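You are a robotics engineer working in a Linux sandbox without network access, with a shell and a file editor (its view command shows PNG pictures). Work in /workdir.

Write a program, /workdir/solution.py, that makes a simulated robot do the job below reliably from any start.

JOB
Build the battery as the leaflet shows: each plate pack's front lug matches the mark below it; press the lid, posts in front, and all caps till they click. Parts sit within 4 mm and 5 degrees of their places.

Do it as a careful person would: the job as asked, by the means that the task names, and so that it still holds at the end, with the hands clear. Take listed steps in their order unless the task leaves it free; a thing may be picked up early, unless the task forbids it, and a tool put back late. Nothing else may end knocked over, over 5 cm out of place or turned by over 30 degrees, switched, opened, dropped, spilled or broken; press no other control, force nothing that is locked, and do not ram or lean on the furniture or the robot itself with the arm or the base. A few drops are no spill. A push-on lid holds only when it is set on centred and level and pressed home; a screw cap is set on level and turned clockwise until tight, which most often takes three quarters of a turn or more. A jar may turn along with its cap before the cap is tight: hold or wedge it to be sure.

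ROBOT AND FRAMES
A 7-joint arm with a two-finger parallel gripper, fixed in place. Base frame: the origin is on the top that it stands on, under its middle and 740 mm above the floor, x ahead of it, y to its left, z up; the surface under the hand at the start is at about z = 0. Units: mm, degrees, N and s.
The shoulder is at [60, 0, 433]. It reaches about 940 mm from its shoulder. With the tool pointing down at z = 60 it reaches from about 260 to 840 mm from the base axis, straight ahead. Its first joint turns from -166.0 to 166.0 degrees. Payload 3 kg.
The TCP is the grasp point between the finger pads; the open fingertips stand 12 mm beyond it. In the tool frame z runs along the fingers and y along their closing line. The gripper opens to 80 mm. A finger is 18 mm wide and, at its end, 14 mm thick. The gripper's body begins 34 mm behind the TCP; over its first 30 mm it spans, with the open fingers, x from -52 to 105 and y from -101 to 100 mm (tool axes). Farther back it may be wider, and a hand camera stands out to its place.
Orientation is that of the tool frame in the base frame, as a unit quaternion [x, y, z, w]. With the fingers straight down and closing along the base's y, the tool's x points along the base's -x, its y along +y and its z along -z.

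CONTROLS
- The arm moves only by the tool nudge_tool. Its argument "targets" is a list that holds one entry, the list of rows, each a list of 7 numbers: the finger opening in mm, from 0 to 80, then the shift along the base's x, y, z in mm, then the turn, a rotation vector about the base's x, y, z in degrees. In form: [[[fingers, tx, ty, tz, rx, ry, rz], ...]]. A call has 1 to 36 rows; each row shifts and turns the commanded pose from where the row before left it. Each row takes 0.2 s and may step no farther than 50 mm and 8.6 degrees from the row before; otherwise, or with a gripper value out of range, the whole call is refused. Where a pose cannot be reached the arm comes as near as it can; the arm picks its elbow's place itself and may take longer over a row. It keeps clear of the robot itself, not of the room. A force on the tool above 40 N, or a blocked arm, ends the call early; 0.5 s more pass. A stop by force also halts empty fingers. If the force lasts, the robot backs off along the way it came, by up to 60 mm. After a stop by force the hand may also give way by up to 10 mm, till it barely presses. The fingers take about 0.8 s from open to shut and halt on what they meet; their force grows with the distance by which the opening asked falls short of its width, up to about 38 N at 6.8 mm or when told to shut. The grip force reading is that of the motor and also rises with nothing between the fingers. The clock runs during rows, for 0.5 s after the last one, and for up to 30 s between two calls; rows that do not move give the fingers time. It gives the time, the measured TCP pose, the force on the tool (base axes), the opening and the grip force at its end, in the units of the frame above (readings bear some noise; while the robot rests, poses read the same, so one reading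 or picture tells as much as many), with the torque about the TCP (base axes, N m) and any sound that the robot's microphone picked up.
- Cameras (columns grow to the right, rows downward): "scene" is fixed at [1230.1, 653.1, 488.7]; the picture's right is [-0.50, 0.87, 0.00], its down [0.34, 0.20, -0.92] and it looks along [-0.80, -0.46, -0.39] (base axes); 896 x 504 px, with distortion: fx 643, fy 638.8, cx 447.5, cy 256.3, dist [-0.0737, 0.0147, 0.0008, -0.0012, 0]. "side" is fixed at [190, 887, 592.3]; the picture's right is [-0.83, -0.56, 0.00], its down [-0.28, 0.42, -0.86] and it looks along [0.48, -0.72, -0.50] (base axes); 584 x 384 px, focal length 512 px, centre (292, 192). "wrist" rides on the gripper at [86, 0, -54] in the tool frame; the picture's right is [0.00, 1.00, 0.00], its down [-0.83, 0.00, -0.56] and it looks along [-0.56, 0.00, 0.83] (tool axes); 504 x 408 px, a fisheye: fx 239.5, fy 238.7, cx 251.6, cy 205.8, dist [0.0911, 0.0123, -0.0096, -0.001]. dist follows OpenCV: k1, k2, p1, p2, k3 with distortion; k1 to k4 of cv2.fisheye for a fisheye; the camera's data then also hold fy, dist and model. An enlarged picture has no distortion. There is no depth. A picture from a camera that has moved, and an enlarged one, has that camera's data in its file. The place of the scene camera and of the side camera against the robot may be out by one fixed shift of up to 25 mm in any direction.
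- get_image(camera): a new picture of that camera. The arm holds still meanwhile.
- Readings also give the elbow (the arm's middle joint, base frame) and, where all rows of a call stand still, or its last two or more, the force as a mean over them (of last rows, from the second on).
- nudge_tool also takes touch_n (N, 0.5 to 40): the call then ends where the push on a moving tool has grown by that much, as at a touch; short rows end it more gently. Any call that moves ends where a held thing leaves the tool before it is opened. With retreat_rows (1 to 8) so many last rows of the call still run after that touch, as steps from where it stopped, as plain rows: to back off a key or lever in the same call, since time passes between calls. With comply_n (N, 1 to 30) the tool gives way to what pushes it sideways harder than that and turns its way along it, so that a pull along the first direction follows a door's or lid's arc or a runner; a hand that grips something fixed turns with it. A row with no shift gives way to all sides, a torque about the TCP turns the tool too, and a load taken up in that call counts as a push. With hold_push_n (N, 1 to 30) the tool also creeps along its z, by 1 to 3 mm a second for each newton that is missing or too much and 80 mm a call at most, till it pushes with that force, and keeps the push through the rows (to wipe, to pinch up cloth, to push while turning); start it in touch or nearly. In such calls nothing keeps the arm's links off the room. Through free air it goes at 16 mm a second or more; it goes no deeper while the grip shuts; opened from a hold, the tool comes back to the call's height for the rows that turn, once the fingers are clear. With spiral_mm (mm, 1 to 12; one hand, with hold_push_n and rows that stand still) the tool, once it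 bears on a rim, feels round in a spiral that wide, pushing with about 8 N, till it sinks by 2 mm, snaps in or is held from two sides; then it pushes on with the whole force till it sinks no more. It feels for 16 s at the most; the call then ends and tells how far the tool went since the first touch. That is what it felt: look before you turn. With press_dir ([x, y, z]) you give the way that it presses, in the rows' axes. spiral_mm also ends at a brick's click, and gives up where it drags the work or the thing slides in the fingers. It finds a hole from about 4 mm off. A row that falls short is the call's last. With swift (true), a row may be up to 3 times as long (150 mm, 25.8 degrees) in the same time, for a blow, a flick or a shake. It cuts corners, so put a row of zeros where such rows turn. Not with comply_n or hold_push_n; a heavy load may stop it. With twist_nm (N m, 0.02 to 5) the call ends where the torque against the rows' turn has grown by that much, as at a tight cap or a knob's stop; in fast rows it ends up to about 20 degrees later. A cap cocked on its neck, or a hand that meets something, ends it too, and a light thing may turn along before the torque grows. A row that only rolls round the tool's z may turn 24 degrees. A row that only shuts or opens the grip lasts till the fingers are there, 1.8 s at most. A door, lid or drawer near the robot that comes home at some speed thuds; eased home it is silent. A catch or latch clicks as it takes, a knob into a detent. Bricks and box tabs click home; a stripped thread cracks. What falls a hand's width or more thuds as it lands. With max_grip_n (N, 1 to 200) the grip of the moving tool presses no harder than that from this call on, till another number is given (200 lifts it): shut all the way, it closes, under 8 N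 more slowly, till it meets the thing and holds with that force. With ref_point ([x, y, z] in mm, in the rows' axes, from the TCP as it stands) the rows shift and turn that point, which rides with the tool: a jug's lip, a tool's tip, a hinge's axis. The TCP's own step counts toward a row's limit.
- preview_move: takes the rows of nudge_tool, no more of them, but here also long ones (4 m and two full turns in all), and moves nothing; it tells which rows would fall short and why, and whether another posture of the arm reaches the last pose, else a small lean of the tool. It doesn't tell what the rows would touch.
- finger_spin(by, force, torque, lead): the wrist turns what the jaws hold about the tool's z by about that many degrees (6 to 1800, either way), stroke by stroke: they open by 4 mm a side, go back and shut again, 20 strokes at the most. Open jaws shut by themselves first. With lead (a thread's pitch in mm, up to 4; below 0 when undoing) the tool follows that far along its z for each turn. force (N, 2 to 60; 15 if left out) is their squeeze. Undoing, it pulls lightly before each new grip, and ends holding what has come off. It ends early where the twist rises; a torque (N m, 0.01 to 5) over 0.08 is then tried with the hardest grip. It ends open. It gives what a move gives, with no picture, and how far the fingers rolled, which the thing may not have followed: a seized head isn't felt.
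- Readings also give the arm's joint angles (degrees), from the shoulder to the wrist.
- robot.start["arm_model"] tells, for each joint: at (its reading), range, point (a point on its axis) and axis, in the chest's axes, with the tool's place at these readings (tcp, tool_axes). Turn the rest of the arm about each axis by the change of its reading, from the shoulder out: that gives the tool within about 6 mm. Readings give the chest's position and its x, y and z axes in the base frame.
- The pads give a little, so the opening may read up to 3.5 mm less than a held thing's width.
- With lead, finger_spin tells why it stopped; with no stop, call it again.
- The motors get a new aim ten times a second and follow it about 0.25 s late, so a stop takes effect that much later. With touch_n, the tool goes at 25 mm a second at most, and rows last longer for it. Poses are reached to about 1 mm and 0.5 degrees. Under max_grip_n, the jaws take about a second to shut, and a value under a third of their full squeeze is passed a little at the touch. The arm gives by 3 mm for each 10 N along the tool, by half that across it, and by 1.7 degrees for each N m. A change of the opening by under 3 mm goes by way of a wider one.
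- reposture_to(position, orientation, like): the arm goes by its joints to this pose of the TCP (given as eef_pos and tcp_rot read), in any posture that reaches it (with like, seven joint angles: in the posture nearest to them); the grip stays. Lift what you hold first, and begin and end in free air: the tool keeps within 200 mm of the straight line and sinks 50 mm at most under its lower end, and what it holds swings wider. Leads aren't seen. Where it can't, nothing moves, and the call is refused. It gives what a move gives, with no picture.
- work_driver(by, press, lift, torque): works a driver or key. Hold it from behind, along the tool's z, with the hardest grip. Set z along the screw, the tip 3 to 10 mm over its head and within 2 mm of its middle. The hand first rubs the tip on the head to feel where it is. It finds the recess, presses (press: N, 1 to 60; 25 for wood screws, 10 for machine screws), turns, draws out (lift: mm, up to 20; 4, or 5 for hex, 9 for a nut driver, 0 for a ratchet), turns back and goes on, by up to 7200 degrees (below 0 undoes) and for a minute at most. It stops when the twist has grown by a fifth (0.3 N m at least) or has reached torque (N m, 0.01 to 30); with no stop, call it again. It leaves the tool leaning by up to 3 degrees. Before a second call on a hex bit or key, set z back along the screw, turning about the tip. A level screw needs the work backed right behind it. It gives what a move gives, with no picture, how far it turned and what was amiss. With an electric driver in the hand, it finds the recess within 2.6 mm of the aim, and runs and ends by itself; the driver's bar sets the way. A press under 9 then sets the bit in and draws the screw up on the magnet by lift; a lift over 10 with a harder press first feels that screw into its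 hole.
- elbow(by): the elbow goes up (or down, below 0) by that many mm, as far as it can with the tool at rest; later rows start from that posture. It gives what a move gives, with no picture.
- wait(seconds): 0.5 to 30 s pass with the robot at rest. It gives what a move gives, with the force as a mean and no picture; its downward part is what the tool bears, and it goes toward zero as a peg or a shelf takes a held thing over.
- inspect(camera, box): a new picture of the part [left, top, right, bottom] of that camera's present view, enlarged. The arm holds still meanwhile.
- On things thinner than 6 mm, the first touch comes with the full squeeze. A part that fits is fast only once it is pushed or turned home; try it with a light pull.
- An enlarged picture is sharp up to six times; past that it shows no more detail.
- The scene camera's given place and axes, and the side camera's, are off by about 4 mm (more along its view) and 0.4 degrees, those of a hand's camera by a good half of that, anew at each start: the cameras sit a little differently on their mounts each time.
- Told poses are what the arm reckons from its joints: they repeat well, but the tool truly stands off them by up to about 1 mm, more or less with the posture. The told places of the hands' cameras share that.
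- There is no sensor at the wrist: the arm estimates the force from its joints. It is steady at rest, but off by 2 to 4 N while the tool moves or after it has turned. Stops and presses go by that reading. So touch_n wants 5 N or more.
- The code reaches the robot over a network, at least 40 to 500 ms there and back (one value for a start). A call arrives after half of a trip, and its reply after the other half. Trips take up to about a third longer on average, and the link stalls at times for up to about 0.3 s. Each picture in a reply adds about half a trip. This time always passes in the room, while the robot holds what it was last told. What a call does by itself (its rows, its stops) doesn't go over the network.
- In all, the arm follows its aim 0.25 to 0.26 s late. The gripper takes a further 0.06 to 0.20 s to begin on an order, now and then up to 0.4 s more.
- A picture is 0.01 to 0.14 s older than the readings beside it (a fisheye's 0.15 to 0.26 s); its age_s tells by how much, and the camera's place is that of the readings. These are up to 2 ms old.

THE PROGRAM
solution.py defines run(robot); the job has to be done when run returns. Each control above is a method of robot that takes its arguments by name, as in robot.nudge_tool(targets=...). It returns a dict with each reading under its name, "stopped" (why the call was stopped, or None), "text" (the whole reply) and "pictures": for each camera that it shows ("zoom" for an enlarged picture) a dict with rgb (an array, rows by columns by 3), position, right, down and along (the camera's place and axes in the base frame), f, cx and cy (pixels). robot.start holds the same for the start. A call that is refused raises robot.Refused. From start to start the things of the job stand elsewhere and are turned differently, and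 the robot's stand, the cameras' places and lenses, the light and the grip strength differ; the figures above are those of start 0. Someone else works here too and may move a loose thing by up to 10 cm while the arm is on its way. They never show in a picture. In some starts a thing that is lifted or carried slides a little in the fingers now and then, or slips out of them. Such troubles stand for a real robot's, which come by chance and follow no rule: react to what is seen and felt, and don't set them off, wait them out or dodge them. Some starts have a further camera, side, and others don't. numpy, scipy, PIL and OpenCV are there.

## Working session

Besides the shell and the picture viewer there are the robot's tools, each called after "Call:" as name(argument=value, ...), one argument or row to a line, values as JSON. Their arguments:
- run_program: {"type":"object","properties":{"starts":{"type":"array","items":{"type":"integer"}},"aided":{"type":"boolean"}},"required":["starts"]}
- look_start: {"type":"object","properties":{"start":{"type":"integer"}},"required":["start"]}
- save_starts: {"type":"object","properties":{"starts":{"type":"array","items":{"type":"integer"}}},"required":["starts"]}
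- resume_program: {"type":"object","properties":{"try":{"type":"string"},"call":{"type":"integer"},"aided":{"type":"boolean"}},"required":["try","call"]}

Start 0 reads:
time: 0.0
eef_pos: [399.4, 275.7, 285.9]
tcp_rot: [0.0, 1.0, 0.0, 0.0]
ft_force: [0.0, 0.0, 0.0]
moment: [0.0, 0.0, 0.0]
finger_gap: 80.0
grasp_force: 0.0
joint angles: [36.5, -4.7, 2.6, 148.6, 0.3, 36.0, 38.8]
elbow: [103.2, 35.8, 755.1]
chest position: [-0.1, -0.1, 433.0]
chest axes: [[1.0, 0.0, 0.0], [0.0, 1.0, 0.0], [0.0, 0.0, 1.0]]
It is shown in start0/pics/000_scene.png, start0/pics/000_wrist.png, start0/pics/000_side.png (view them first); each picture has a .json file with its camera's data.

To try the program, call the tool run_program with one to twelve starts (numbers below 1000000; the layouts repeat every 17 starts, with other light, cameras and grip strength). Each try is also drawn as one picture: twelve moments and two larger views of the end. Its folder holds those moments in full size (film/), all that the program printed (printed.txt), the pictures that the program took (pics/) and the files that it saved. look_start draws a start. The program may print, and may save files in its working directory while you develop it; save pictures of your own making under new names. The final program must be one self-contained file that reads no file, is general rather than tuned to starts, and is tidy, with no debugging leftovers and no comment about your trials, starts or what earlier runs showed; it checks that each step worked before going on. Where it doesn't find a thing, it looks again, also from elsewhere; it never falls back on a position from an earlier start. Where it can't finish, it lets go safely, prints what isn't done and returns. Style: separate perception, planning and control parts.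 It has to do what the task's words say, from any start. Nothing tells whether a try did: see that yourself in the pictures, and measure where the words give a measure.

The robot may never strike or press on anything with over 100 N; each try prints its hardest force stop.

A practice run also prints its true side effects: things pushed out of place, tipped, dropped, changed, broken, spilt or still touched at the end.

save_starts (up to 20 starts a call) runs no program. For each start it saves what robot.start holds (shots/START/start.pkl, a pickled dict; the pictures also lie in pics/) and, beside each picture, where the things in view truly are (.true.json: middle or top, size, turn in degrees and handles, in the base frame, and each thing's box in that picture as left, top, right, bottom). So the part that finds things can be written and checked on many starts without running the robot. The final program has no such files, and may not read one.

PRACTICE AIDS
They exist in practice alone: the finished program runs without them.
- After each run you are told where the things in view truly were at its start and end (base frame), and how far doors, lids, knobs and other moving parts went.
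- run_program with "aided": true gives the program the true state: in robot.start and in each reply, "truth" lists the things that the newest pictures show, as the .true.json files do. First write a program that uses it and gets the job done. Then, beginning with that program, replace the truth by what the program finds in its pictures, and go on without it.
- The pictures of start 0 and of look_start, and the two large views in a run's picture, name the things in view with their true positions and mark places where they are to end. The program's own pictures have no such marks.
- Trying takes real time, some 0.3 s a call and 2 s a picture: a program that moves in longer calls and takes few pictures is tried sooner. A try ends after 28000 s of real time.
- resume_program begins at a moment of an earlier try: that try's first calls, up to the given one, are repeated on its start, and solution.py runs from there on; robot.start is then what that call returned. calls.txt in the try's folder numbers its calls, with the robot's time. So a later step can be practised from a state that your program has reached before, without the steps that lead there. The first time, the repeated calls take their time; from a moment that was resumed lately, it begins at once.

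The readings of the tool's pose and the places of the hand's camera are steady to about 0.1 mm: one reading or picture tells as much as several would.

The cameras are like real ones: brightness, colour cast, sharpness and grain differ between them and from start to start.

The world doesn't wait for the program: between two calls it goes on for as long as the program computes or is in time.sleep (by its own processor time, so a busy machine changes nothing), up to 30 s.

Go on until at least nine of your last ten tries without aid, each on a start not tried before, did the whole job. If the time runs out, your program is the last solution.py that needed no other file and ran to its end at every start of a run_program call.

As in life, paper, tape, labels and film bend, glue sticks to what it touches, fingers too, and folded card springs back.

```bash
cd /workdir; ls -laR . | head -50; cat start0/pics/*.json; nproc; free -g; python3 -V
```

```text
.:
total 16
drwxr-xr-x  4 agent agent 4096 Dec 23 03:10 .
drwxr-xr-x 22 root  root  4096 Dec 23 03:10 ..
drwxr-xr-x  2 agent agent 4096 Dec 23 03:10 pics
drwxr-xr-x  3 agent agent 4096 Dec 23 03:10 start0

./pics:
total 8
drwxr-xr-x 2 agent agent 4096 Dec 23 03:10 .
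drwxr-xr-x 4 agent agent 4096 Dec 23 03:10 ..

./start0:
total 12
drwxr-xr-x 3 agent agent 4096 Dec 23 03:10 .
drwxr-xr-x 4 agent agent 4096 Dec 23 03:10 ..
drwxr-xr-x 2 agent agent 4096 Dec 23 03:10 pics

./start0/pics:
total 1208
drwxr-xr-x 2 agent agent   4096 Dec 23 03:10 .
drwxr-xr-x 3 agent agent   4096 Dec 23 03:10 ..
-rw-r--r-- 1 agent agent    275 Jan  1  1970 000_scene.json
-rw-r--r-- 1 agent agent 549711 Jan  1  1970 000_scene.png
-rw-r--r-- 1 agent agent    196 Jan  1  1970 000_side.json
-rw-r--r-- 1 agent agent 403661 Jan  1  1970 000_side.png
-rw-r--r-- 1 agent agent    267 Jan  1  1970 000_wrist.json
-rw-r--r-- 1 agent agent 255400 Jan  1  1970 000_wrist.png
{"position": [1230.1, 653.1, 488.7], "right": [-0.4978, 0.8673, 0.0], "down": [0.3413, 0.1959, -0.9193], "along": [-0.7973, -0.4576, -0.3936], "f": 643.0, "cx": 447.5, "cy": 256.3, "fy": 638.8, "dist": [-0.0737, 0.0147, 0.0008, -0.0012, 0], "model": "radial", "age_s": 0.028}{"position": [190.0, 887.0, 592.3], "right": [-0.8284, -0.5601, 0.0], "down": [-0.2825, 0.4178, -0.8635], "along": [0.4837, -0.7153, -0.5043], "f": 511.7, "cx": 292.0, "cy": 192.0, "age_s": 0.046}{"position": [313.9, 276.1, 340.7], "right": [-0.0001, 1.0, -0.0002], "down": [0.8264, 0.0002, 0.5632], "along": [0.5632, -0.0, -0.8264], "f": 239.5, "cx": 251.6, "cy": 205.8, "fy": 238.7, "dist": [0.0911, 0.0123, -0.0096, -0.001], "model": "fisheye", "age_s": 0.253}2
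               total        used        free      shared  buff/cache   available
Mem:               3           0           3           0           0           3
Swap:              0           0           0
Python 3.13.15
```

View /workdir/start0/pics/000_scene.png

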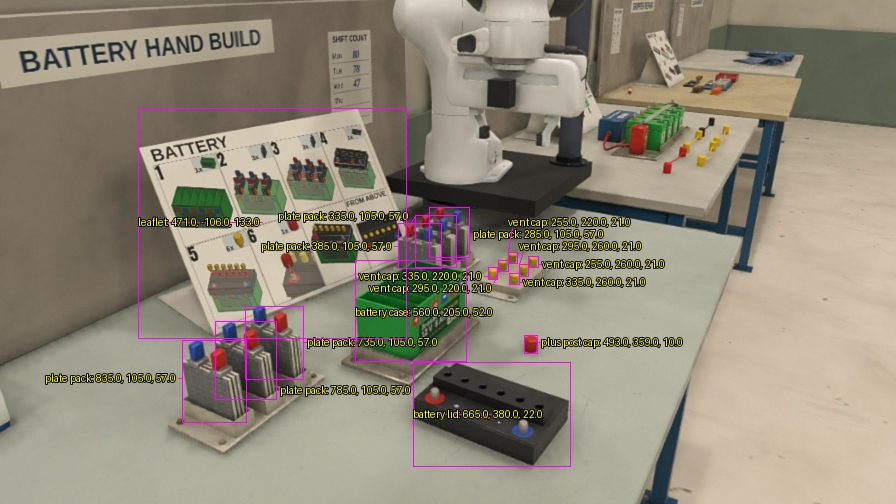

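View /workdir/start0/pics/000_wrist.png

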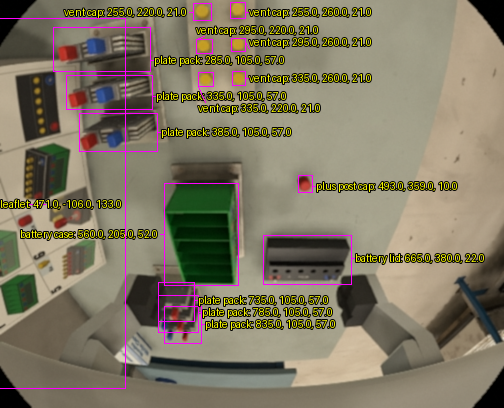

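View /workdir/start0/pics/000_side.png

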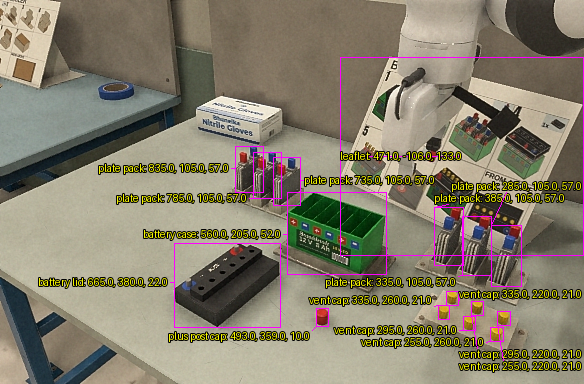

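Call:
save_starts(
  starts=[0,1,2,3,4,5,6,7,8,9,10,11,12,13,14,15,16,17,18,19],
)

```text
shots/0: start.pkl, pics/000_scene.true.json, pics/000_wrist.true.json, pics/000_side.true.json
shots/1: start.pkl, pics/000_scene.true.json, pics/000_wrist.true.json, pics/000_side.true.json
shots/2: start.pkl, pics/000_scene.true.json, pics/000_wrist.true.json, pics/000_side.true.json
shots/3: start.pkl, pics/000_scene.true.json, pics/000_wrist.true.json, pics/000_side.true.json
shots/4: start.pkl, pics/000_scene.true.json, pics/000_wrist.true.json, pics/000_side.true.json
shots/5: start.pkl, pics/000_scene.true.json, pics/000_wrist.true.json, pics/000_side.true.json
shots/6: start.pkl, pics/000_scene.true.json, pics/000_wrist.true.json, pics/000_side.true.json
shots/7: start.pkl, pics/000_scene.true.json, pics/000_wrist.true.json, pics/000_side.true.json
shots/8: start.pkl, pics/000_scene.true.json, pics/000_wrist.true.json, pics/000_side.true.json
shots/9: start.pkl, pics/000_scene.true.json, pics/000_wrist.true.json, pics/000_side.true.json
shots/10: start.pkl, pics/000_scene.true.json, pics/000_wrist.true.json, pics/000_side.true.json
shots/11: start.pkl, pics/000_scene.true.json, pics/000_wrist.true.json, pics/000_side.true.json
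shots/12: start.pkl, pics/000_scene.true.json, pics/000_wrist.true.json, pics/000_side.true.json
shots/13: start.pkl, pics/000_scene.true.json, pics/000_wrist.true.json, pics/000_side.true.json
shots/14: start.pkl, pics/000_scene.true.json, pics/000_wrist.true.json, pics/000_side.true.json
shots/15: start.pkl, pics/000_scene.true.json, pics/000_wrist.true.json, pics/000_side.true.json
shots/16: start.pkl, pics/000_scene.true.json, pics/000_wrist.true.json, pics/000_side.true.json
shots/17: start.pkl, pics/000_scene.true.json, pics/000_wrist.true.json, pics/000_side.true.json
shots/18: start.pkl, pics/000_scene.true.json, pics/000_wrist.true.json, pics/000_side.true.json
shots/19: start.pkl, pics/000_scene.true.json, pics/000_wrist.true.json, pics/000_side.true.json
```

```bash
cd /workdir; ls shots/0 shots/0/pics; cat shots/0/pics/000_scene.true.json; echo; python3 -c "
import pickle
d=pickle.load(open('shots/0/start.pkl','rb'))
for k,v in d.items():
    if k=='pictures':
        for c,p in v.items(): print(c,{a:(b if a!='rgb' else b.shape) for a,b in p.items()})
    else: print(k,v)
"; pip list 2>/dev/null
```

```text
shots/0:
pics
start.pkl

shots/0/pics:
000_scene.json
000_scene.png
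000_scene.true.json
000_side.json
000_side.png
000_side.true.json
000_wrist.json
000_wrist.png
000_wrist.true.json
{"time_s": 0.0, "things": [{"name": "plate pack", "centre": [835.0, 105.0, 57.0], "size": [20.0, 78.0, 101.0], "yaw": 180.0, "tilt": 0, "foot_top_z": [6.0, 107.0], "box": [182, 340, 246, 422]}, {"name": "plate pack", "centre": [785.0, 105.0, 57.0], "size": [20.0, 78.0, 101.0], "yaw": 180.0, "tilt": 0, "foot_top_z": [6.0, 107.0], "box": [215, 321, 276, 399]}, {"name": "plate pack", "centre": [735.0, 105.0, 57.0], "size": [20.0, 78.0, 101.0], "yaw": 180.0, "tilt": 0, "foot_top_z": [6.0, 107.0], "box": [245, 306, 303, 379]}, {"name": "plate pack", "centre": [385.0, 105.0, 57.0], "size": [20.0, 78.0, 101.0], "yaw": 0.0, "tilt": 0, "foot_top_z": [6.0, 107.0], "box": [398, 223, 441, 268]}, {"name": "plate pack", "centre": [335.0, 105.0, 57.0], "size": [20.0, 78.0, 101.0], "yaw": 0.0, "tilt": 0, "foot_top_z": [6.0, 107.0], "box": [415, 215, 456, 267]}, {"name": "plate pack", "centre": [285.0, 105.0, 57.0], "size": [20.0, 78.0, 101.0], "yaw": 0.0, "tilt": 0, "foot_top_z": [6.0, 107.0], "box": [429, 207, 469, 257]}, {"name": "battery lid", "centre": [665.0, 380.0, 22.0], "size": [158.0, 95.0, 43.0], "yaw": 87.0, "tilt": 0, "foot_top_z": [0.0, 43.0], "box": [413, 362, 570, 466]}, {"name": "vent cap", "centre": [335.0, 260.0, 21.0], "size": [15.0, 15.0, 26.0], "yaw": 180.0, "tilt": 0, "foot_top_z": [8.0, 34.0], "box": [509, 273, 519, 284]}, {"name": "vent cap", "centre": [295.0, 260.0, 21.0], "size": [15.0, 15.0, 26.0], "yaw": 180.0, "tilt": 0, "foot_top_z": [8.0, 34.0], "box": [519, 264, 528, 276]}, {"name": "vent cap", "centre": [255.0, 260.0, 21.0], "size": [15.0, 15.0, 26.0], "yaw": 180.0, "tilt": 0, "foot_top_z": [8.0, 34.0], "box": [528, 256, 538, 267]}, {"name":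 "vent cap", "centre": [335.0, 220.0, 21.0], "size": [15.0, 15.0, 26.0], "yaw": 180.0, "tilt": 0, "foot_top_z": [8.0, 34.0], "box": [488, 267, 497, 279]}, {"name": "vent cap", "centre": [295.0, 220.0, 21.0], "size": [15.0, 15.0, 26.0], "yaw": 180.0, "tilt": 0, "foot_top_z": [8.0, 34.0], "box": [498, 260, 508, 271]}, {"name": "vent cap", "centre": [255.0, 220.0, 21.0], "size": [15.0, 15.0, 26.0], "yaw": 180.0, "tilt": 0, "foot_top_z": [8.0, 34.0], "box": [508, 252, 517, 263]}, {"name": "plus post cap", "centre": [493.0, 359.0, 10.0], "size": [19.0, 19.0, 20.0], "yaw": 172.0, "tilt": 0, "foot_top_z": [0.0, 20.0], "box": [524, 335, 537, 353]}, {"name": "battery case", "centre": [560.0, 205.0, 52.0], "size": [150.0, 87.0, 88.0], "yaw": 180.0, "tilt": 0, "foot_top_z": [8.0, 96.0], "box": [355, 260, 466, 361]}, {"name": "leaflet", "centre": [471.0, -106.0, 133.0], "size": [420.0, 193.0, 265.0], "yaw": 167.0, "tilt": 0, "foot_top_z": [0.0, 265.0], "box": [138, 108, 406, 338]}]}
stopped None
text time: 0.0
eef_pos: [399.4, 275.7, 285.9]
tcp_rot: [0.0, 1.0, 0.0, 0.0]
ft_force: [0.0, 0.0, 0.0]
moment: [0.0, 0.0, 0.0]
finger_gap: 80.0
grasp_force: 0.0
joint angles: [36.5, -4.7, 2.6, 148.6, 0.3, 36.0, 38.8]
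elbow: [103.2, 35.8, 755.1]
chest position: [-0.1, -0.1, 433.0]
chest axes: [[1.0, 0.0, 0.0], [0.0, 1.0, 0.0], [0.0, 0.0, 1.0]]
time 0.0
eef_pos [399.4, 275.7, 285.9]
tcp_rot [0.0, 1.0, 0.0, 0.0]
ft_force [0.0, 0.0, 0.0]
moment [0.0, 0.0, 0.0]
finger_gap 80.0
grasp_force 0.0
joint angles [36.5, -4.7, 2.6, 148.6, 0.3, 36.0, 38.8]
elbow [103.2, 35.8, 755.1]
chest position [-0.1, -0.1, 433.0]
chest axes [[1.0, 0.0, 0.0], [0.0, 1.0, 0.0], [0.0, 0.0, 1.0]]
scene {'position': array([1230.1,  653.1,  488.7]), 'right': array([-0.4978,  0.8673,  0.    ]), 'down': array([ 0.3413,  0.1959, -0.9193]), 'along': array([-0.7973, -0.4576, -0.3936]), 'f': 643.0, 'cx': 447.5, 'cy': 256.3, 'fy': 638.8, 'dist': array([-0.0737,  0.0147,  0.0008, -0.0012,  0.    ]), 'model': 'radial', 'age_s': 0.028, 'rgb': (504, 896, 3)}
wrist {'position': array([313.9, 276.1, 340.7]), 'right': array([-1.e-04,  1.e+00, -2.e-04]), 'down': array([8.264e-01, 2.000e-04, 5.632e-01]), 'along': array([ 0.5632, -0.    , -0.8264]), 'f': 239.5, 'cx': 251.6, 'cy': 205.8, 'fy': 238.7, 'dist': array([ 0.0911,  0.0123, -0.0096, -0.001 ]), 'model': 'fisheye', 'age_s': 0.253, 'rgb': (408, 504, 3)}
side {'position': array([190. , 887. , 592.3]), 'right': array([-0.8284, -0.5601,  0.    ]), 'down': array([-0.2825,  0.4178, -0.8635]), 'along': array([ 0.4837, -0.7153, -0.5043]), 'f': 511.7, 'cx': 292.0, 'cy': 192.0, 'age_s': 0.046, 'rgb': (384, 584, 3)}
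arm_model {'at': [36.51, -4.7, 2.61, 148.63, 0.35, 36.03, 38.83], 'range': [[-164.0, 164.0], [-99.0, 99.0], [-164.0, 164.0], [6.0, 174.0], [-164.0, 164.0], [-33.0, 179.0], [-209.0, 119.0]], 'point': [[60.0, 0.0, 0.0], [60.0, 0.0, 0.0], [39.2, -15.4, 315.0], [103.0, 36.5, 321.7], [330.8, 220.4, 59.9], [330.8, 220.4, 59.9], [399.4, 275.6, -47.0]], 'axis': [[0.0, 0.0, 1.0], [-0.5949, 0.8038, 0.0], [-0.0658, -0.0487, 0.9966], [-0.6308, 0.7759, -0.0037], [0.4587, 0.369, -0.8083], [-0.627, 0.779, -0.0002], [0.0006, 0.0003, -1.0]], 'slides': [False, False, False, False, False, False, False], 'tcp': [399.4, 275.7, -147.0], 'tool_axes': [[-1.0, 0.0, -0.0006], [0.0, 1.0, 0.0003], [0.0006, 0.0003, -1.0]]}
```

```bash
cd /workdir; mkdir -p dev; python3 -c "
import pickle,numpy as np,cv2
for cam,nc in (('scene',3),('wrist',4)):
  ims=[]
  for s in range(20):
    d=pickle.load(open(f'shots/{s}/start.pkl','rb'))
    if cam=='scene': print(s,d['eef_pos'],d['tcp_rot'],[(c,p['rgb'].shape,p['position'],p['f']) for c,p in d['pictures'].items()])
    im=d['pictures'][cam]['rgb'][:,:,::-1].copy()
    im=cv2.resize(im,(640,360) if cam=='scene' else (480,388))
    cv2.putText(im,str(s),(5,25),0,1,(0,255,255),2)
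    ims.append(im)
  n=len(ims)//nc*nc
  rows=[np.hstack(ims[i:i+nc]) for i in range(0,n,nc)]
  cv2.imwrite(f'dev/{cam}_a.png',np.vstack(rows[:3]));cv2.imwrite(f'dev/{cam}_b.png',np.vstack(rows[3:]))
"
```

```text
0 [399.4, 275.7, 285.9] [0.0, 1.0, 0.0, 0.0] [('scene', (504, 896, 3), array([1230.1,  653.1,  488.7]), 643.0), ('wrist', (408, 504, 3), array([313.9, 276.1, 340.7]), 239.5), ('side', (384, 584, 3), array([190. , 887. , 592.3]), 511.7)]
1 [408.3, -154.8, 381.8] [0.002, 1.0, 0.003, -0.002] [('scene', (504, 896, 3), array([-342.2,  957.9,  556.8]), 643.0), ('wrist', (408, 504, 3), array([ 322.3, -154.6,  437. ]), 239.5), ('side', (384, 584, 3), array([ 31.2, 452.6, 857.9]), 386.0)]
2 [480.7, 286.7, 331.9] [0.0, 1.0, 0.0, 0.0] [('scene', (504, 896, 3), array([-64.4, 793.5, 418.6]), 643.0), ('wrist', (408, 504, 3), array([395.7, 286.9, 386.8]), 239.5), ('side', (384, 584, 3), array([1070. ,  349.5,  854.7]), 484.1)]
3 [223.9, 342.2, 347.3] [0.0, 1.0, 0.0, 0.0] [('scene', (504, 896, 3), array([-87.3, 857.2, 441.5]), 643.0), ('wrist', (408, 504, 3), array([138.1, 342.8, 402.1]), 239.5), ('side', (384, 584, 3), array([1418.2,  662.6,  975.9]), 527.5)]
4 [383.6, -144.6, 381.7] [0.0, 1.0, 0.0, -0.001] [('scene', (504, 896, 3), array([1274.2,  593. ,  426.9]), 582.0), ('wrist', (408, 504, 3), array([ 297.7, -144.3,  436.7]), 239.5), ('side', (384, 584, 3), array([1279.8,  581. , 1080.9]), 517.4)]
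5 [467.7, -126.8, 335.9] [0.0, 1.0, 0.0, 0.0] [('scene', (504, 896, 3), array([1210.4,  626.3,  536. ]), 591.9), ('wrist', (408, 504, 3), array([ 382.9, -127.3,  390.9]), 239.5), ('side', (384, 584, 3), array([-28. , 466.7, 797.8]), 421.5)]
6 [519.1, 210.0, 350.3] [0.0, 1.0, 0.0, 0.0] [('scene', (504, 896, 3), array([1207. ,  692.2,  528.3]), 542.5), ('wrist', (408, 504, 3), array([433.8, 210.3, 405.2]), 239.5), ('side', (384, 584, 3), array([101.3, 702.3, 739. ]), 444.7)]
7 [372.4, -254.3, 275.2] [0.0, 1.0, 0.0, 0.0] [('scene', (504, 896, 3), array([544.5, 662. , 413.4]), 643.0), ('wrist', (408, 504, 3), array([ 286.3, -254.3,  330.3]), 239.5), ('side', (384, 584, 3), array([1637. , -393.1,  781.1]), 527.5)]
8 [371.7, -147.9, 312.6] [0.001, 1.0, 0.0, 0.001] [('scene', (504, 896, 3), array([1159.2,  747.3,  491.4]), 562.1), ('wrist', (408, 504, 3), array([ 285.6, -147. ,  367.6]), 239.5), ('side', (384, 584, 3), array([ 33.8, 469.6, 846.8]), 398.2)]
9 [341.4, 359.8, 357.6] [0.0, 1.0, 0.0, 0.0] [('scene', (504, 896, 3), array([-244.4,  324.3,  329.9]), 600.9), ('wrist', (408, 504, 3), array([256.2, 359.7, 412.8]), 239.5), ('side', (384, 584, 3), array([1230.4,  742.1, 1074.9]), 527.5)]
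10 [289.5, -321.4, 301.3] [0.0, 1.0, 0.0, 0.0] [('scene', (504, 896, 3), array([  817. , -1418.6,   586.7]), 643.0), ('wrist', (408, 504, 3), array([ 203.5, -321.1,  356. ]), 239.5), ('side', (384, 584, 3), array([  20.4, -641.3, 1018.9]), 380.8)]
11 [411.5, -257.3, 283.8] [0.001, 1.0, 0.0, 0.0] [('scene', (504, 896, 3), array([  475.1, -1219.6,   508.8]), 580.2), ('wrist', (408, 504, 3), array([ 325.3, -257. ,  338.6]), 239.5), ('side', (384, 584, 3), array([  668.2, -1081.5,  1113.2]), 527.5)]
12 [478.8, 76.3, 305.7] [0.001, 1.0, 0.0, -0.001] [('scene', (504, 896, 3), array([-78.3, 835.9, 336.7]), 643.0), ('wrist', (408, 504, 3), array([393.6,  77.1, 360.7]), 239.5), ('side', (384, 584, 3), array([962. , 608.1, 870.5]), 439.5)]
13 [271.3, 367.6, 284.4] [-0.001, 1.0, 0.0, 0.0] [('scene', (504, 896, 3), array([ 494.2, 1161.7,  442.2]), 602.0), ('wrist', (408, 504, 3), array([185.7, 368.2, 339.2]), 239.5), ('side', (384, 584, 3), array([ 747.6, 1086.7, 1128.5]), 527.5)]
14 [244.7, 411.4, 333.5] [0.0, 1.0, 0.0, 0.0] [('scene', (504, 896, 3), array([-74.6, 683.3, 446.1]), 643.0), ('wrist', (408, 504, 3), array([158.5, 411.3, 388.6]), 239.5), ('side', (384, 584, 3), array([1317.7,  737.9,  994.6]), 527.5)]
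15 [231.4, 474.2, 342.2] [0.001, 1.0, 0.0, 0.0] [('scene', (504, 896, 3), array([1493.8, -392.9,  526.3]), 643.0), ('wrist', (408, 504, 3), array([145.9, 474.7, 397.1]), 239.5), ('side', (384, 584, 3), array([ 980.9, -196.4,  786.2]), 430.4)]
16 [499.1, 192.0, 275.4] [0.001, 1.0, 0.0, 0.0] [('scene', (504, 896, 3), array([1438.1, -477. ,  520.9]), 643.0), ('wrist', (408, 504, 3), array([413.8, 192.6, 330.5]), 239.5), ('side', (384, 584, 3), array([1199.5,  301.9,  615.6]), 453.5)]
17 [199.3, 467.1, 372.3] [0.0, 1.0, 0.001, 0.001] [('scene', (504, 896, 3), array([1324.1,  495.3,  462.3]), 643.0), ('wrist', (408, 504, 3), array([113.7, 467.7, 427.2]), 239.5), ('side', (384, 584, 3), array([801.8, 459.7, 991.5]), 403.5)]
18 [479.6, -71.3, 321.2] [0.0, 1.0, 0.0, -0.001] [('scene', (504, 896, 3), array([1108.9,  861.2,  343.8]), 631.4), ('wrist', (408, 504, 3), array([393.8, -71.1, 376.3]), 239.5), ('side', (384, 584, 3), array([ 33.9, 480.2, 828.5]), 390.7)]
19 [479.1, 146.5, 371.5] [0.0, 1.0, 0.0, 0.0] [('scene', (504, 896, 3), array([1314.6,  535.2,  417.2]), 637.7), ('wrist', (408, 504, 3), array([393.4, 145.8, 426.6]), 239.5), ('side', (384, 584, 3), array([118.7, 787.6, 697. ]), 503.1)]
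```

View /workdir/dev/scene_a.png

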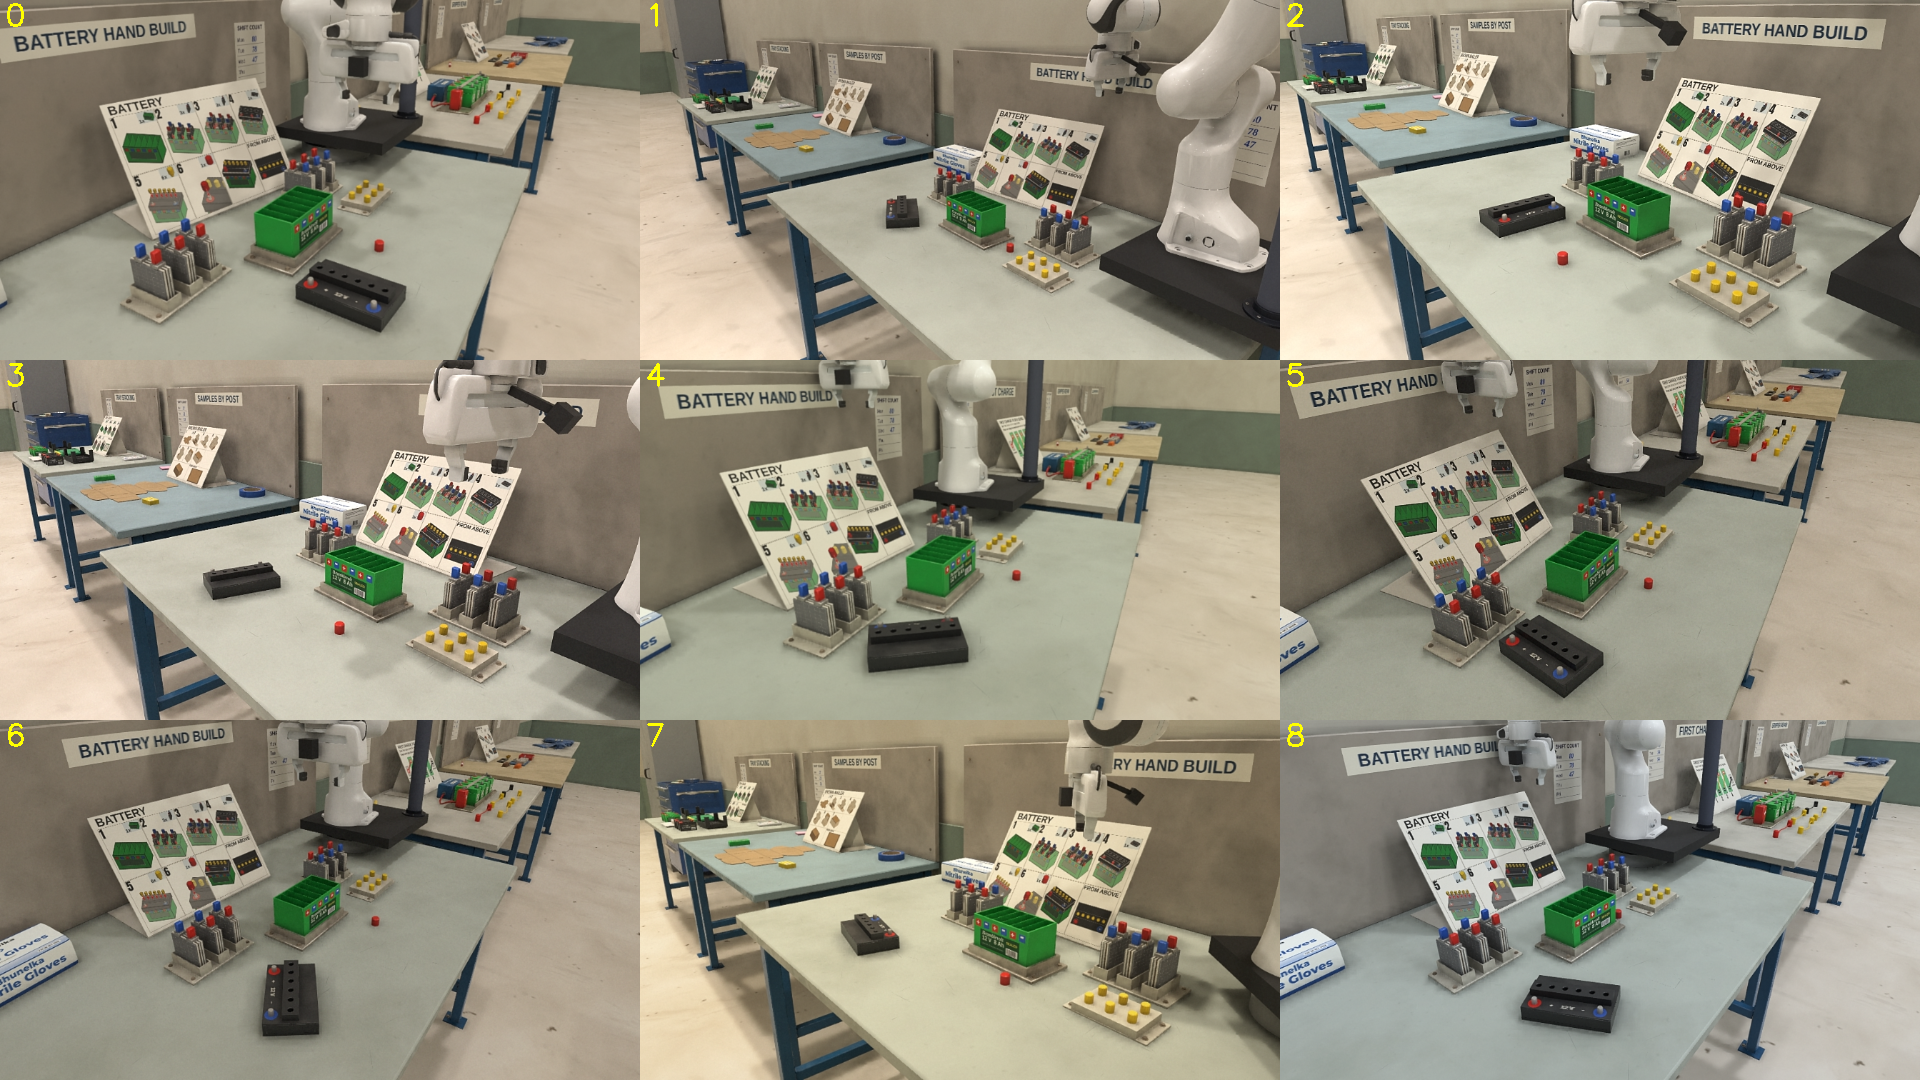

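View /workdir/dev/scene_b.png

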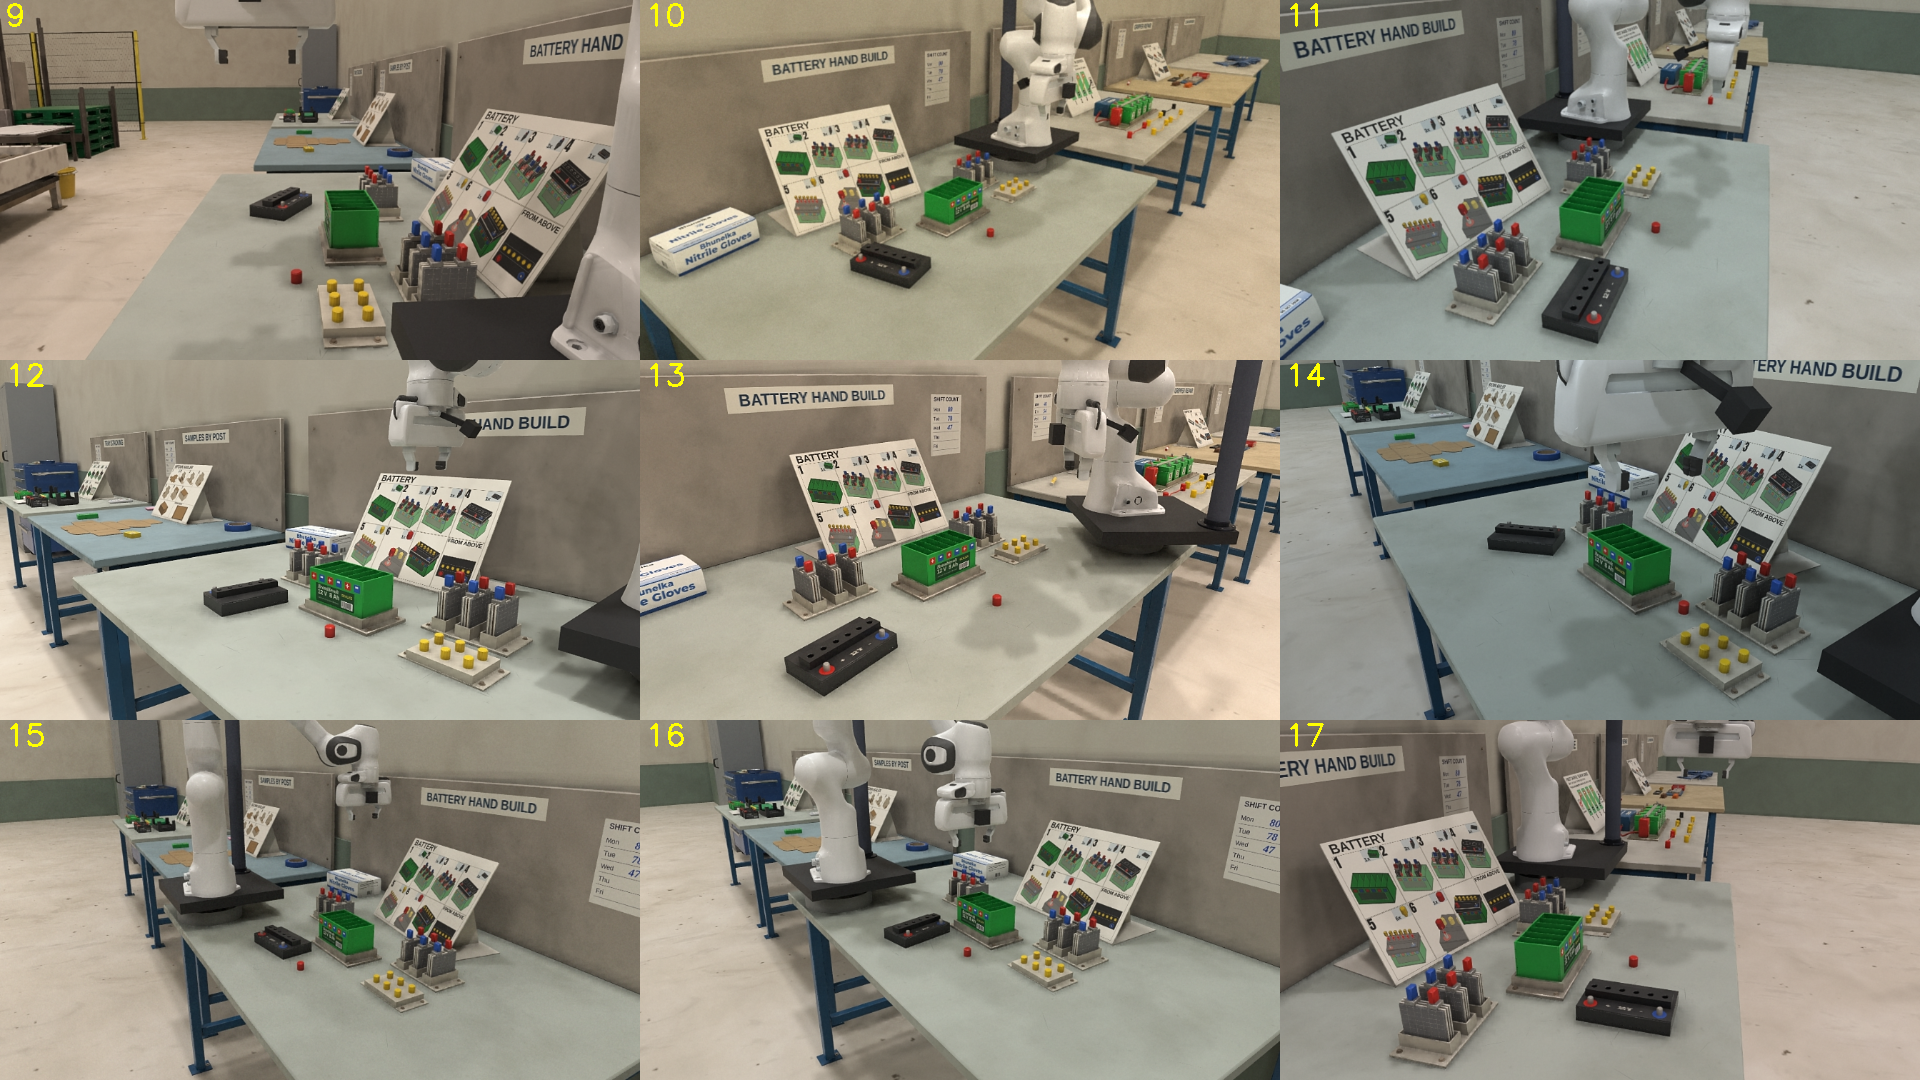

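View /workdir/dev/wrist_a.png

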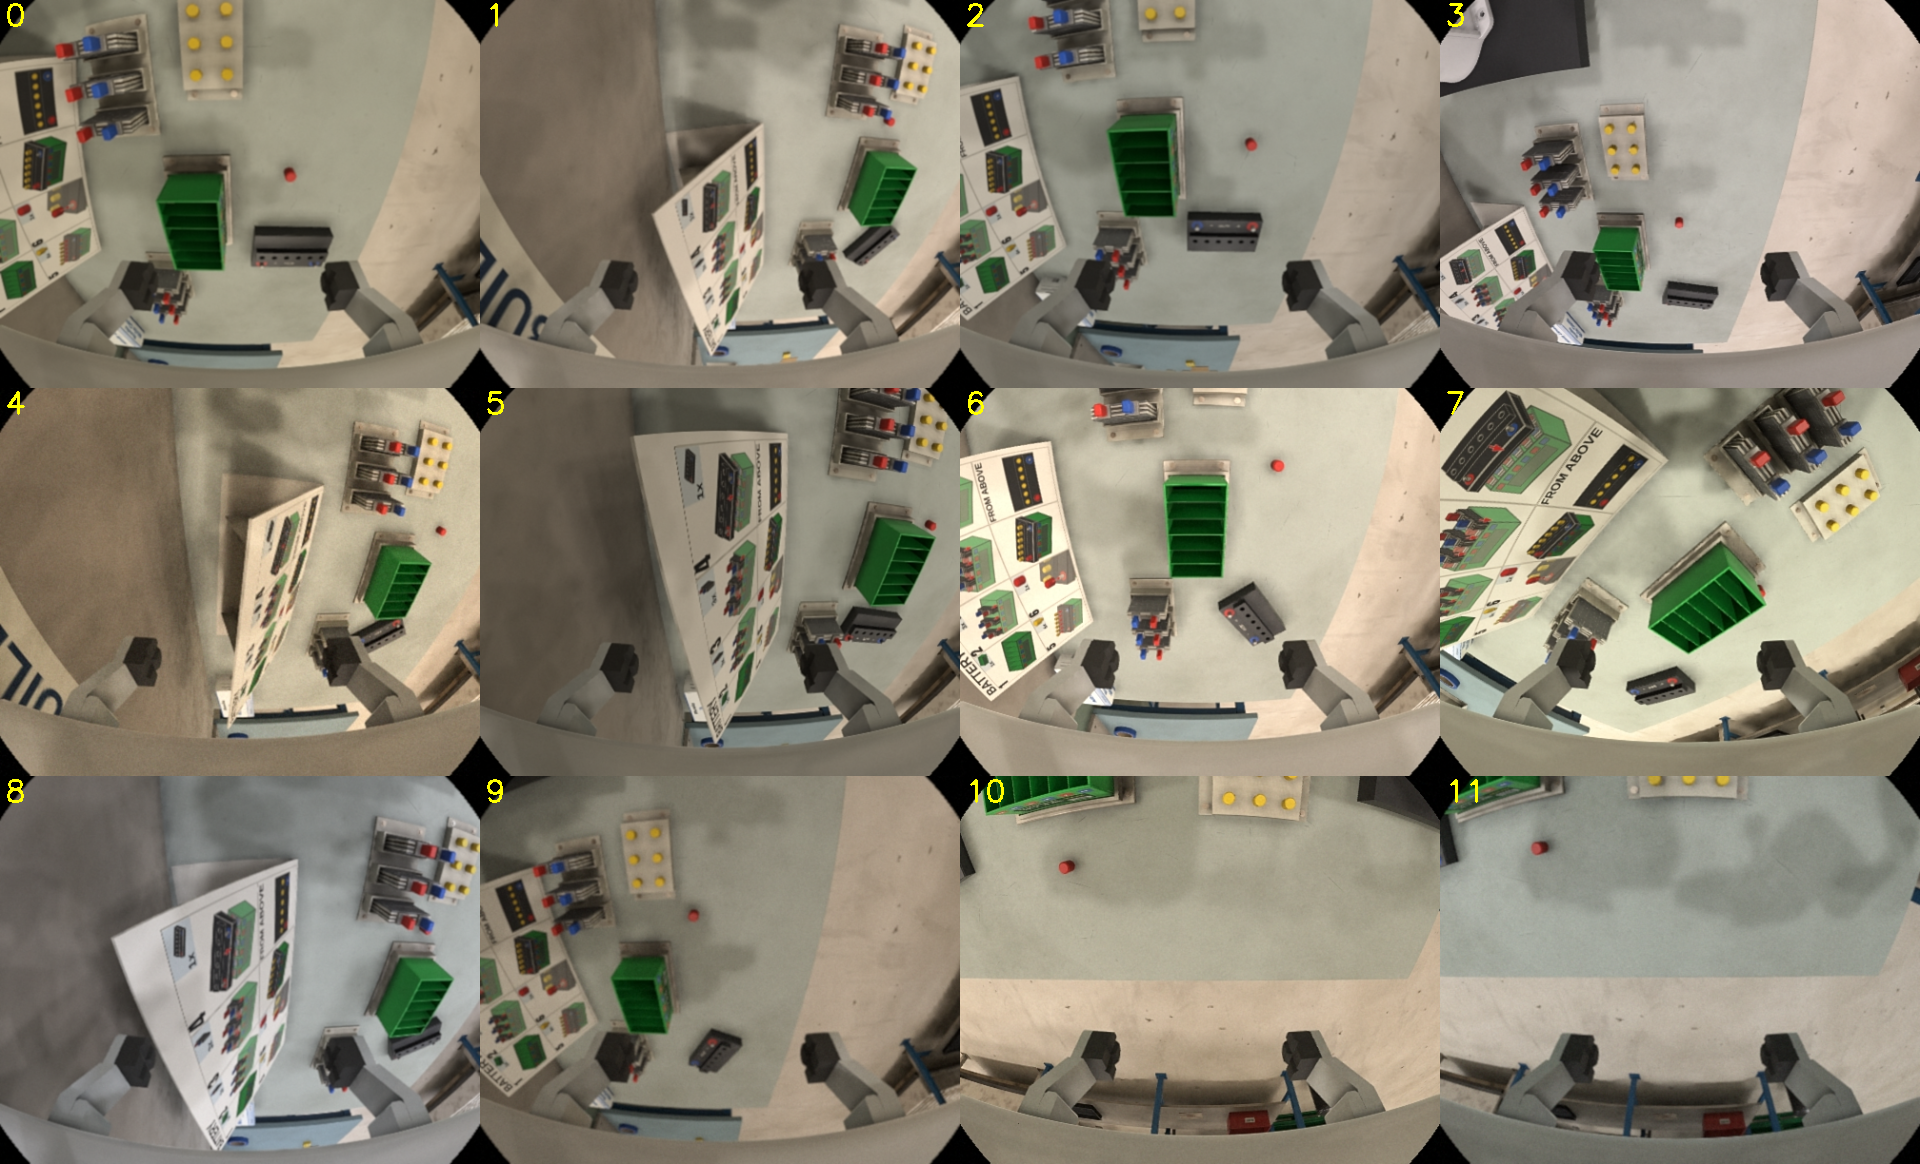

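```bash
cd /workdir; cat > dev/lay.py <<'E'
import json,glob,numpy as np,pickle
def things(s):
    T={}
    for f in glob.glob(f'/workdir/shots/{s}/pics/*.true.json'):
        for t in json.load(open(f))['things']:
            T[(t['name'],tuple(t['centre']))]=t
    return list(T.values())
if __name__=='__main__':
  for s in range(20):
    T=things(s)
    c=[t for t in T if t['name']=='battery case'][0]
    d=pickle.load(open(f'shots/{s}/start.pkl','rb'))
    print('==',s,c['centre'],c['size'],c['yaw'],c['foot_top_z'],'chest',d['chest position'])
    a=np.radians(c['yaw']);R=np.array([[np.cos(a),np.sin(a)],[-np.sin(a),np.cos(a)]])
    for n in sorted(set(t['name'] for t in T)):
        if n=='battery case':continue
        L=[t for t in T if t['name']==n]
        print('   ',n,L[0]['size'],L[0]['foot_top_z'],[(*[int(round(x)) for x in R@(np.array(t['centre'][:2])-c['centre'][:2])],int((t['yaw']-c['yaw']+180)%360-180)) for t in L], 'r',int(min(np.hypot(*t['centre'][:2]) for t in L)),int(max(np.hypot(*t['centre'][:2]) for t in L)))
E
python3 dev/lay.py
```

```text
== 0 [560.0, 205.0, 52.0] [150.0, 87.0, 88.0] 180.0 [8.0, 96.0] chest [-0.1, -0.1, 433.0]
    battery lid [158.0, 95.0, 43.0] [0.0, 43.0] [(-105, -175, -93)] r 765 765
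    leaflet [420.0, 193.0, 265.0] [0.0, 265.0] [(89, 311, -13)] r 482 482
    plate pack [20.0, 78.0, 101.0] [6.0, 107.0] [(-275, 100, 0), (-225, 100, 0), (-175, 100, 0), (175, 100, -180), (225, 100, -180), (275, 100, -180)] r 303 841
    plus post cap [19.0, 19.0, 20.0] [0.0, 20.0] [(67, -154, -8)] r 609 609
    vent cap [15.0, 15.0, 26.0] [8.0, 34.0] [(225, -55, 0), (265, -55, 0), (305, -55, 0), (225, -15, 0), (265, -15, 0), (305, -15, 0)] r 336 424Traceback (most recent call last):
  File "/workdir/dev/lay.py", line 11, in <module>
    c=[t for t in T if t['name']=='battery case'][0]
      ~~~~~~~~~~~~~~~~~~~~~~~~~~~~~~~~~~~~~~~~~~~^^^
IndexError: list index out of range
```

```bash
cd /workdir; cat > dev/lay.py <<'E'
import json,glob,numpy as np,pickle
def things(s):
    T={}
    for f in glob.glob(f'/workdir/shots/{s}/pics/*.true.json'):
        for t in json.load(open(f))['things']:
            T[(t['name'],tuple(t.get('centre',t.get('top',[0]))))]=t
    return list(T.values())
if __name__=='__main__':
  for s in range(20):
    T=things(s)
    print(s,sorted(set(t['name'] for t in T)))
E
python3 dev/lay.py; cat shots/1/pics/000_scene.true.json | head -c 3000
```

```text
0 ['battery case', 'battery lid', 'leaflet', 'plate pack', 'plus post cap', 'vent cap']
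1 ['battery lid', 'leaflet', 'plate pack', 'plus post cap', 'vent cap']
2 ['battery case', 'battery lid', 'plate pack', 'plus post cap', 'vent cap']
3 ['battery lid', 'plate pack', 'plus post cap', 'vent cap']
4 ['battery lid', 'leaflet', 'plate pack', 'plus post cap', 'vent cap']
5 ['battery lid', 'leaflet', 'plate pack', 'plus post cap', 'vent cap']
6 ['battery case', 'battery lid', 'plate pack', 'plus post cap', 'vent cap']
7 ['battery case', 'battery lid', 'leaflet', 'plate pack', 'plus post cap', 'vent cap']
8 ['battery lid', 'leaflet', 'plate pack', 'plus post cap', 'vent cap']
9 ['battery case', 'battery lid', 'plate pack', 'plus post cap', 'vent cap']
10 ['battery case', 'battery lid', 'plate pack', 'plus post cap', 'vent cap']
11 ['battery case', 'battery lid', 'plate pack', 'plus post cap', 'vent cap']
12 ['battery case', 'battery lid', 'leaflet', 'plate pack', 'plus post cap', 'vent cap']
13 ['battery case', 'battery lid', 'plate pack', 'plus post cap', 'vent cap']
14 ['battery lid', 'plate pack', 'plus post cap', 'vent cap']
15 ['battery lid', 'box of nitrile gloves', 'leaflet', 'plate pack', 'plus post cap', 'vent cap']
16 ['battery case', 'battery lid', 'leaflet', 'plate pack', 'plus post cap', 'vent cap']
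17 ['battery lid', 'plate pack', 'plus post cap', 'vent cap']
18 ['battery case', 'battery lid', 'leaflet', 'plate pack', 'plus post cap', 'vent cap']
19 ['battery case', 'battery lid', 'leaflet', 'plate pack', 'plus post cap', 'vent cap']
{"time_s": 0.0, "things": [{"name": "plate pack", "centre": [835.0, 105.0, 57.0], "size": [20.0, 78.0, 101.0], "yaw": 180.0, "tilt": 0, "foot_top_z": [6.0, 107.0], "box": [411, 232, 441, 271]}, {"name": "plate pack", "centre": [785.0, 105.0, 57.0], "size": [20.0, 78.0, 101.0], "yaw": 180.0, "tilt": 0, "foot_top_z": [6.0, 107.0], "box": [424, 237, 454, 277]}, {"name": "plate pack", "centre": [735.0, 105.0, 57.0], "size": [20.0, 78.0, 101.0], "yaw": 180.0, "tilt": 0, "foot_top_z": [6.0, 107.0], "box": [437, 242, 468, 273]}, {"name": "plate pack", "centre": [385.0, 105.0, 57.0], "size": [20.0, 78.0, 101.0], "yaw": 0.0, "tilt": 0, "foot_top_z": [6.0, 107.0], "box": [553, 286, 586, 337]}, {"name": "plate pack", "centre": [335.0, 105.0, 57.0], "size": [20.0, 78.0, 101.0], "yaw": 0.0, "tilt": 0, "foot_top_z": [6.0, 107.0], "box": [573, 294, 609, 346]}, {"name": "plate pack", "centre": [285.0, 105.0, 57.0], "size": [20.0, 78.0, 101.0], "yaw": 0.0, "tilt": 0, "foot_top_z": [6.0, 107.0], "box": [595, 302, 633, 356]}, {"name": "battery lid", "centre": [781.0, 306.0, 22.0], "size": [158.0, 95.0, 43.0], "yaw": 149.0, "tilt": 0, "foot_top_z": [0.0, 43.0], "box": [344, 273, 392, 320]}, {"name": "vent cap", "centre": [335.0, 260.0, 21.0], "size": [15.0, 15.0, 26.0], "yaw": 180.0, "tilt": 0, "foot_top_z": [8.0, 34.0], "box": [526, 358, 536, 370]}, {"name": "vent cap", "centre": [295.0, 260.0, 21.0], "size": [15.0, 15.0, 26.0], "yaw": 180.0, "tilt": 0, "foot_top_z": [8.0, 34.0], "box": [543, 367, 554, 380]}, {"name": "vent cap", "centre": [255.0, 260.0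, 21.0], "size": [15.0, 15.0, 26.0], "yaw": 180.0, "tilt": 0, "foot_top_z": [8.0, 34.0], "box": [562, 376, 572, 390]}, {"name": "vent cap", "centre": [335.0, 220.0, 21.0], "size": [15.0, 15.0, 26.0], "yaw": 180.0, "tilt": 0, "foot_top_z": [8.0, 34.0], "box": [542, 352, 552, 363]}, {"name": "vent cap", "centre": [295.0, 220.0, 21.0], "size": [15.0, 15.0, 26.0], "yaw": 180.0, "tilt": 0, "foot_top_z": [8.0, 34.0], "box": [560, 360, 570, 372]}, {"name": "vent cap", "centre": [255.0, 220.0, 21.0], "size": [15.0, 15.0, 26.0], "yaw": 180.0, "tilt": 0, "foot_top_z": [8.0, 34.0], "box": [578, 368, 588, 382]}, {"name": "plus post cap", "centre": [417.0, 209.0, 10.0], "size": [19.0, 19.0, 20.0], "yaw": -171.0, "tilt": 0, "foot_top_z": [0.0, 20.0], "box": [513, 340, 524, 354]}, {"name": "leaflet", "centre": [661.0, -141.0, 133.0], "size": [420.0, 193.0, 265.0], "yaw": -174.0, "tilt": 0, "foot_top_z": [0.0, 265.0], "box": [465, 152, 651, 307]}]}
```

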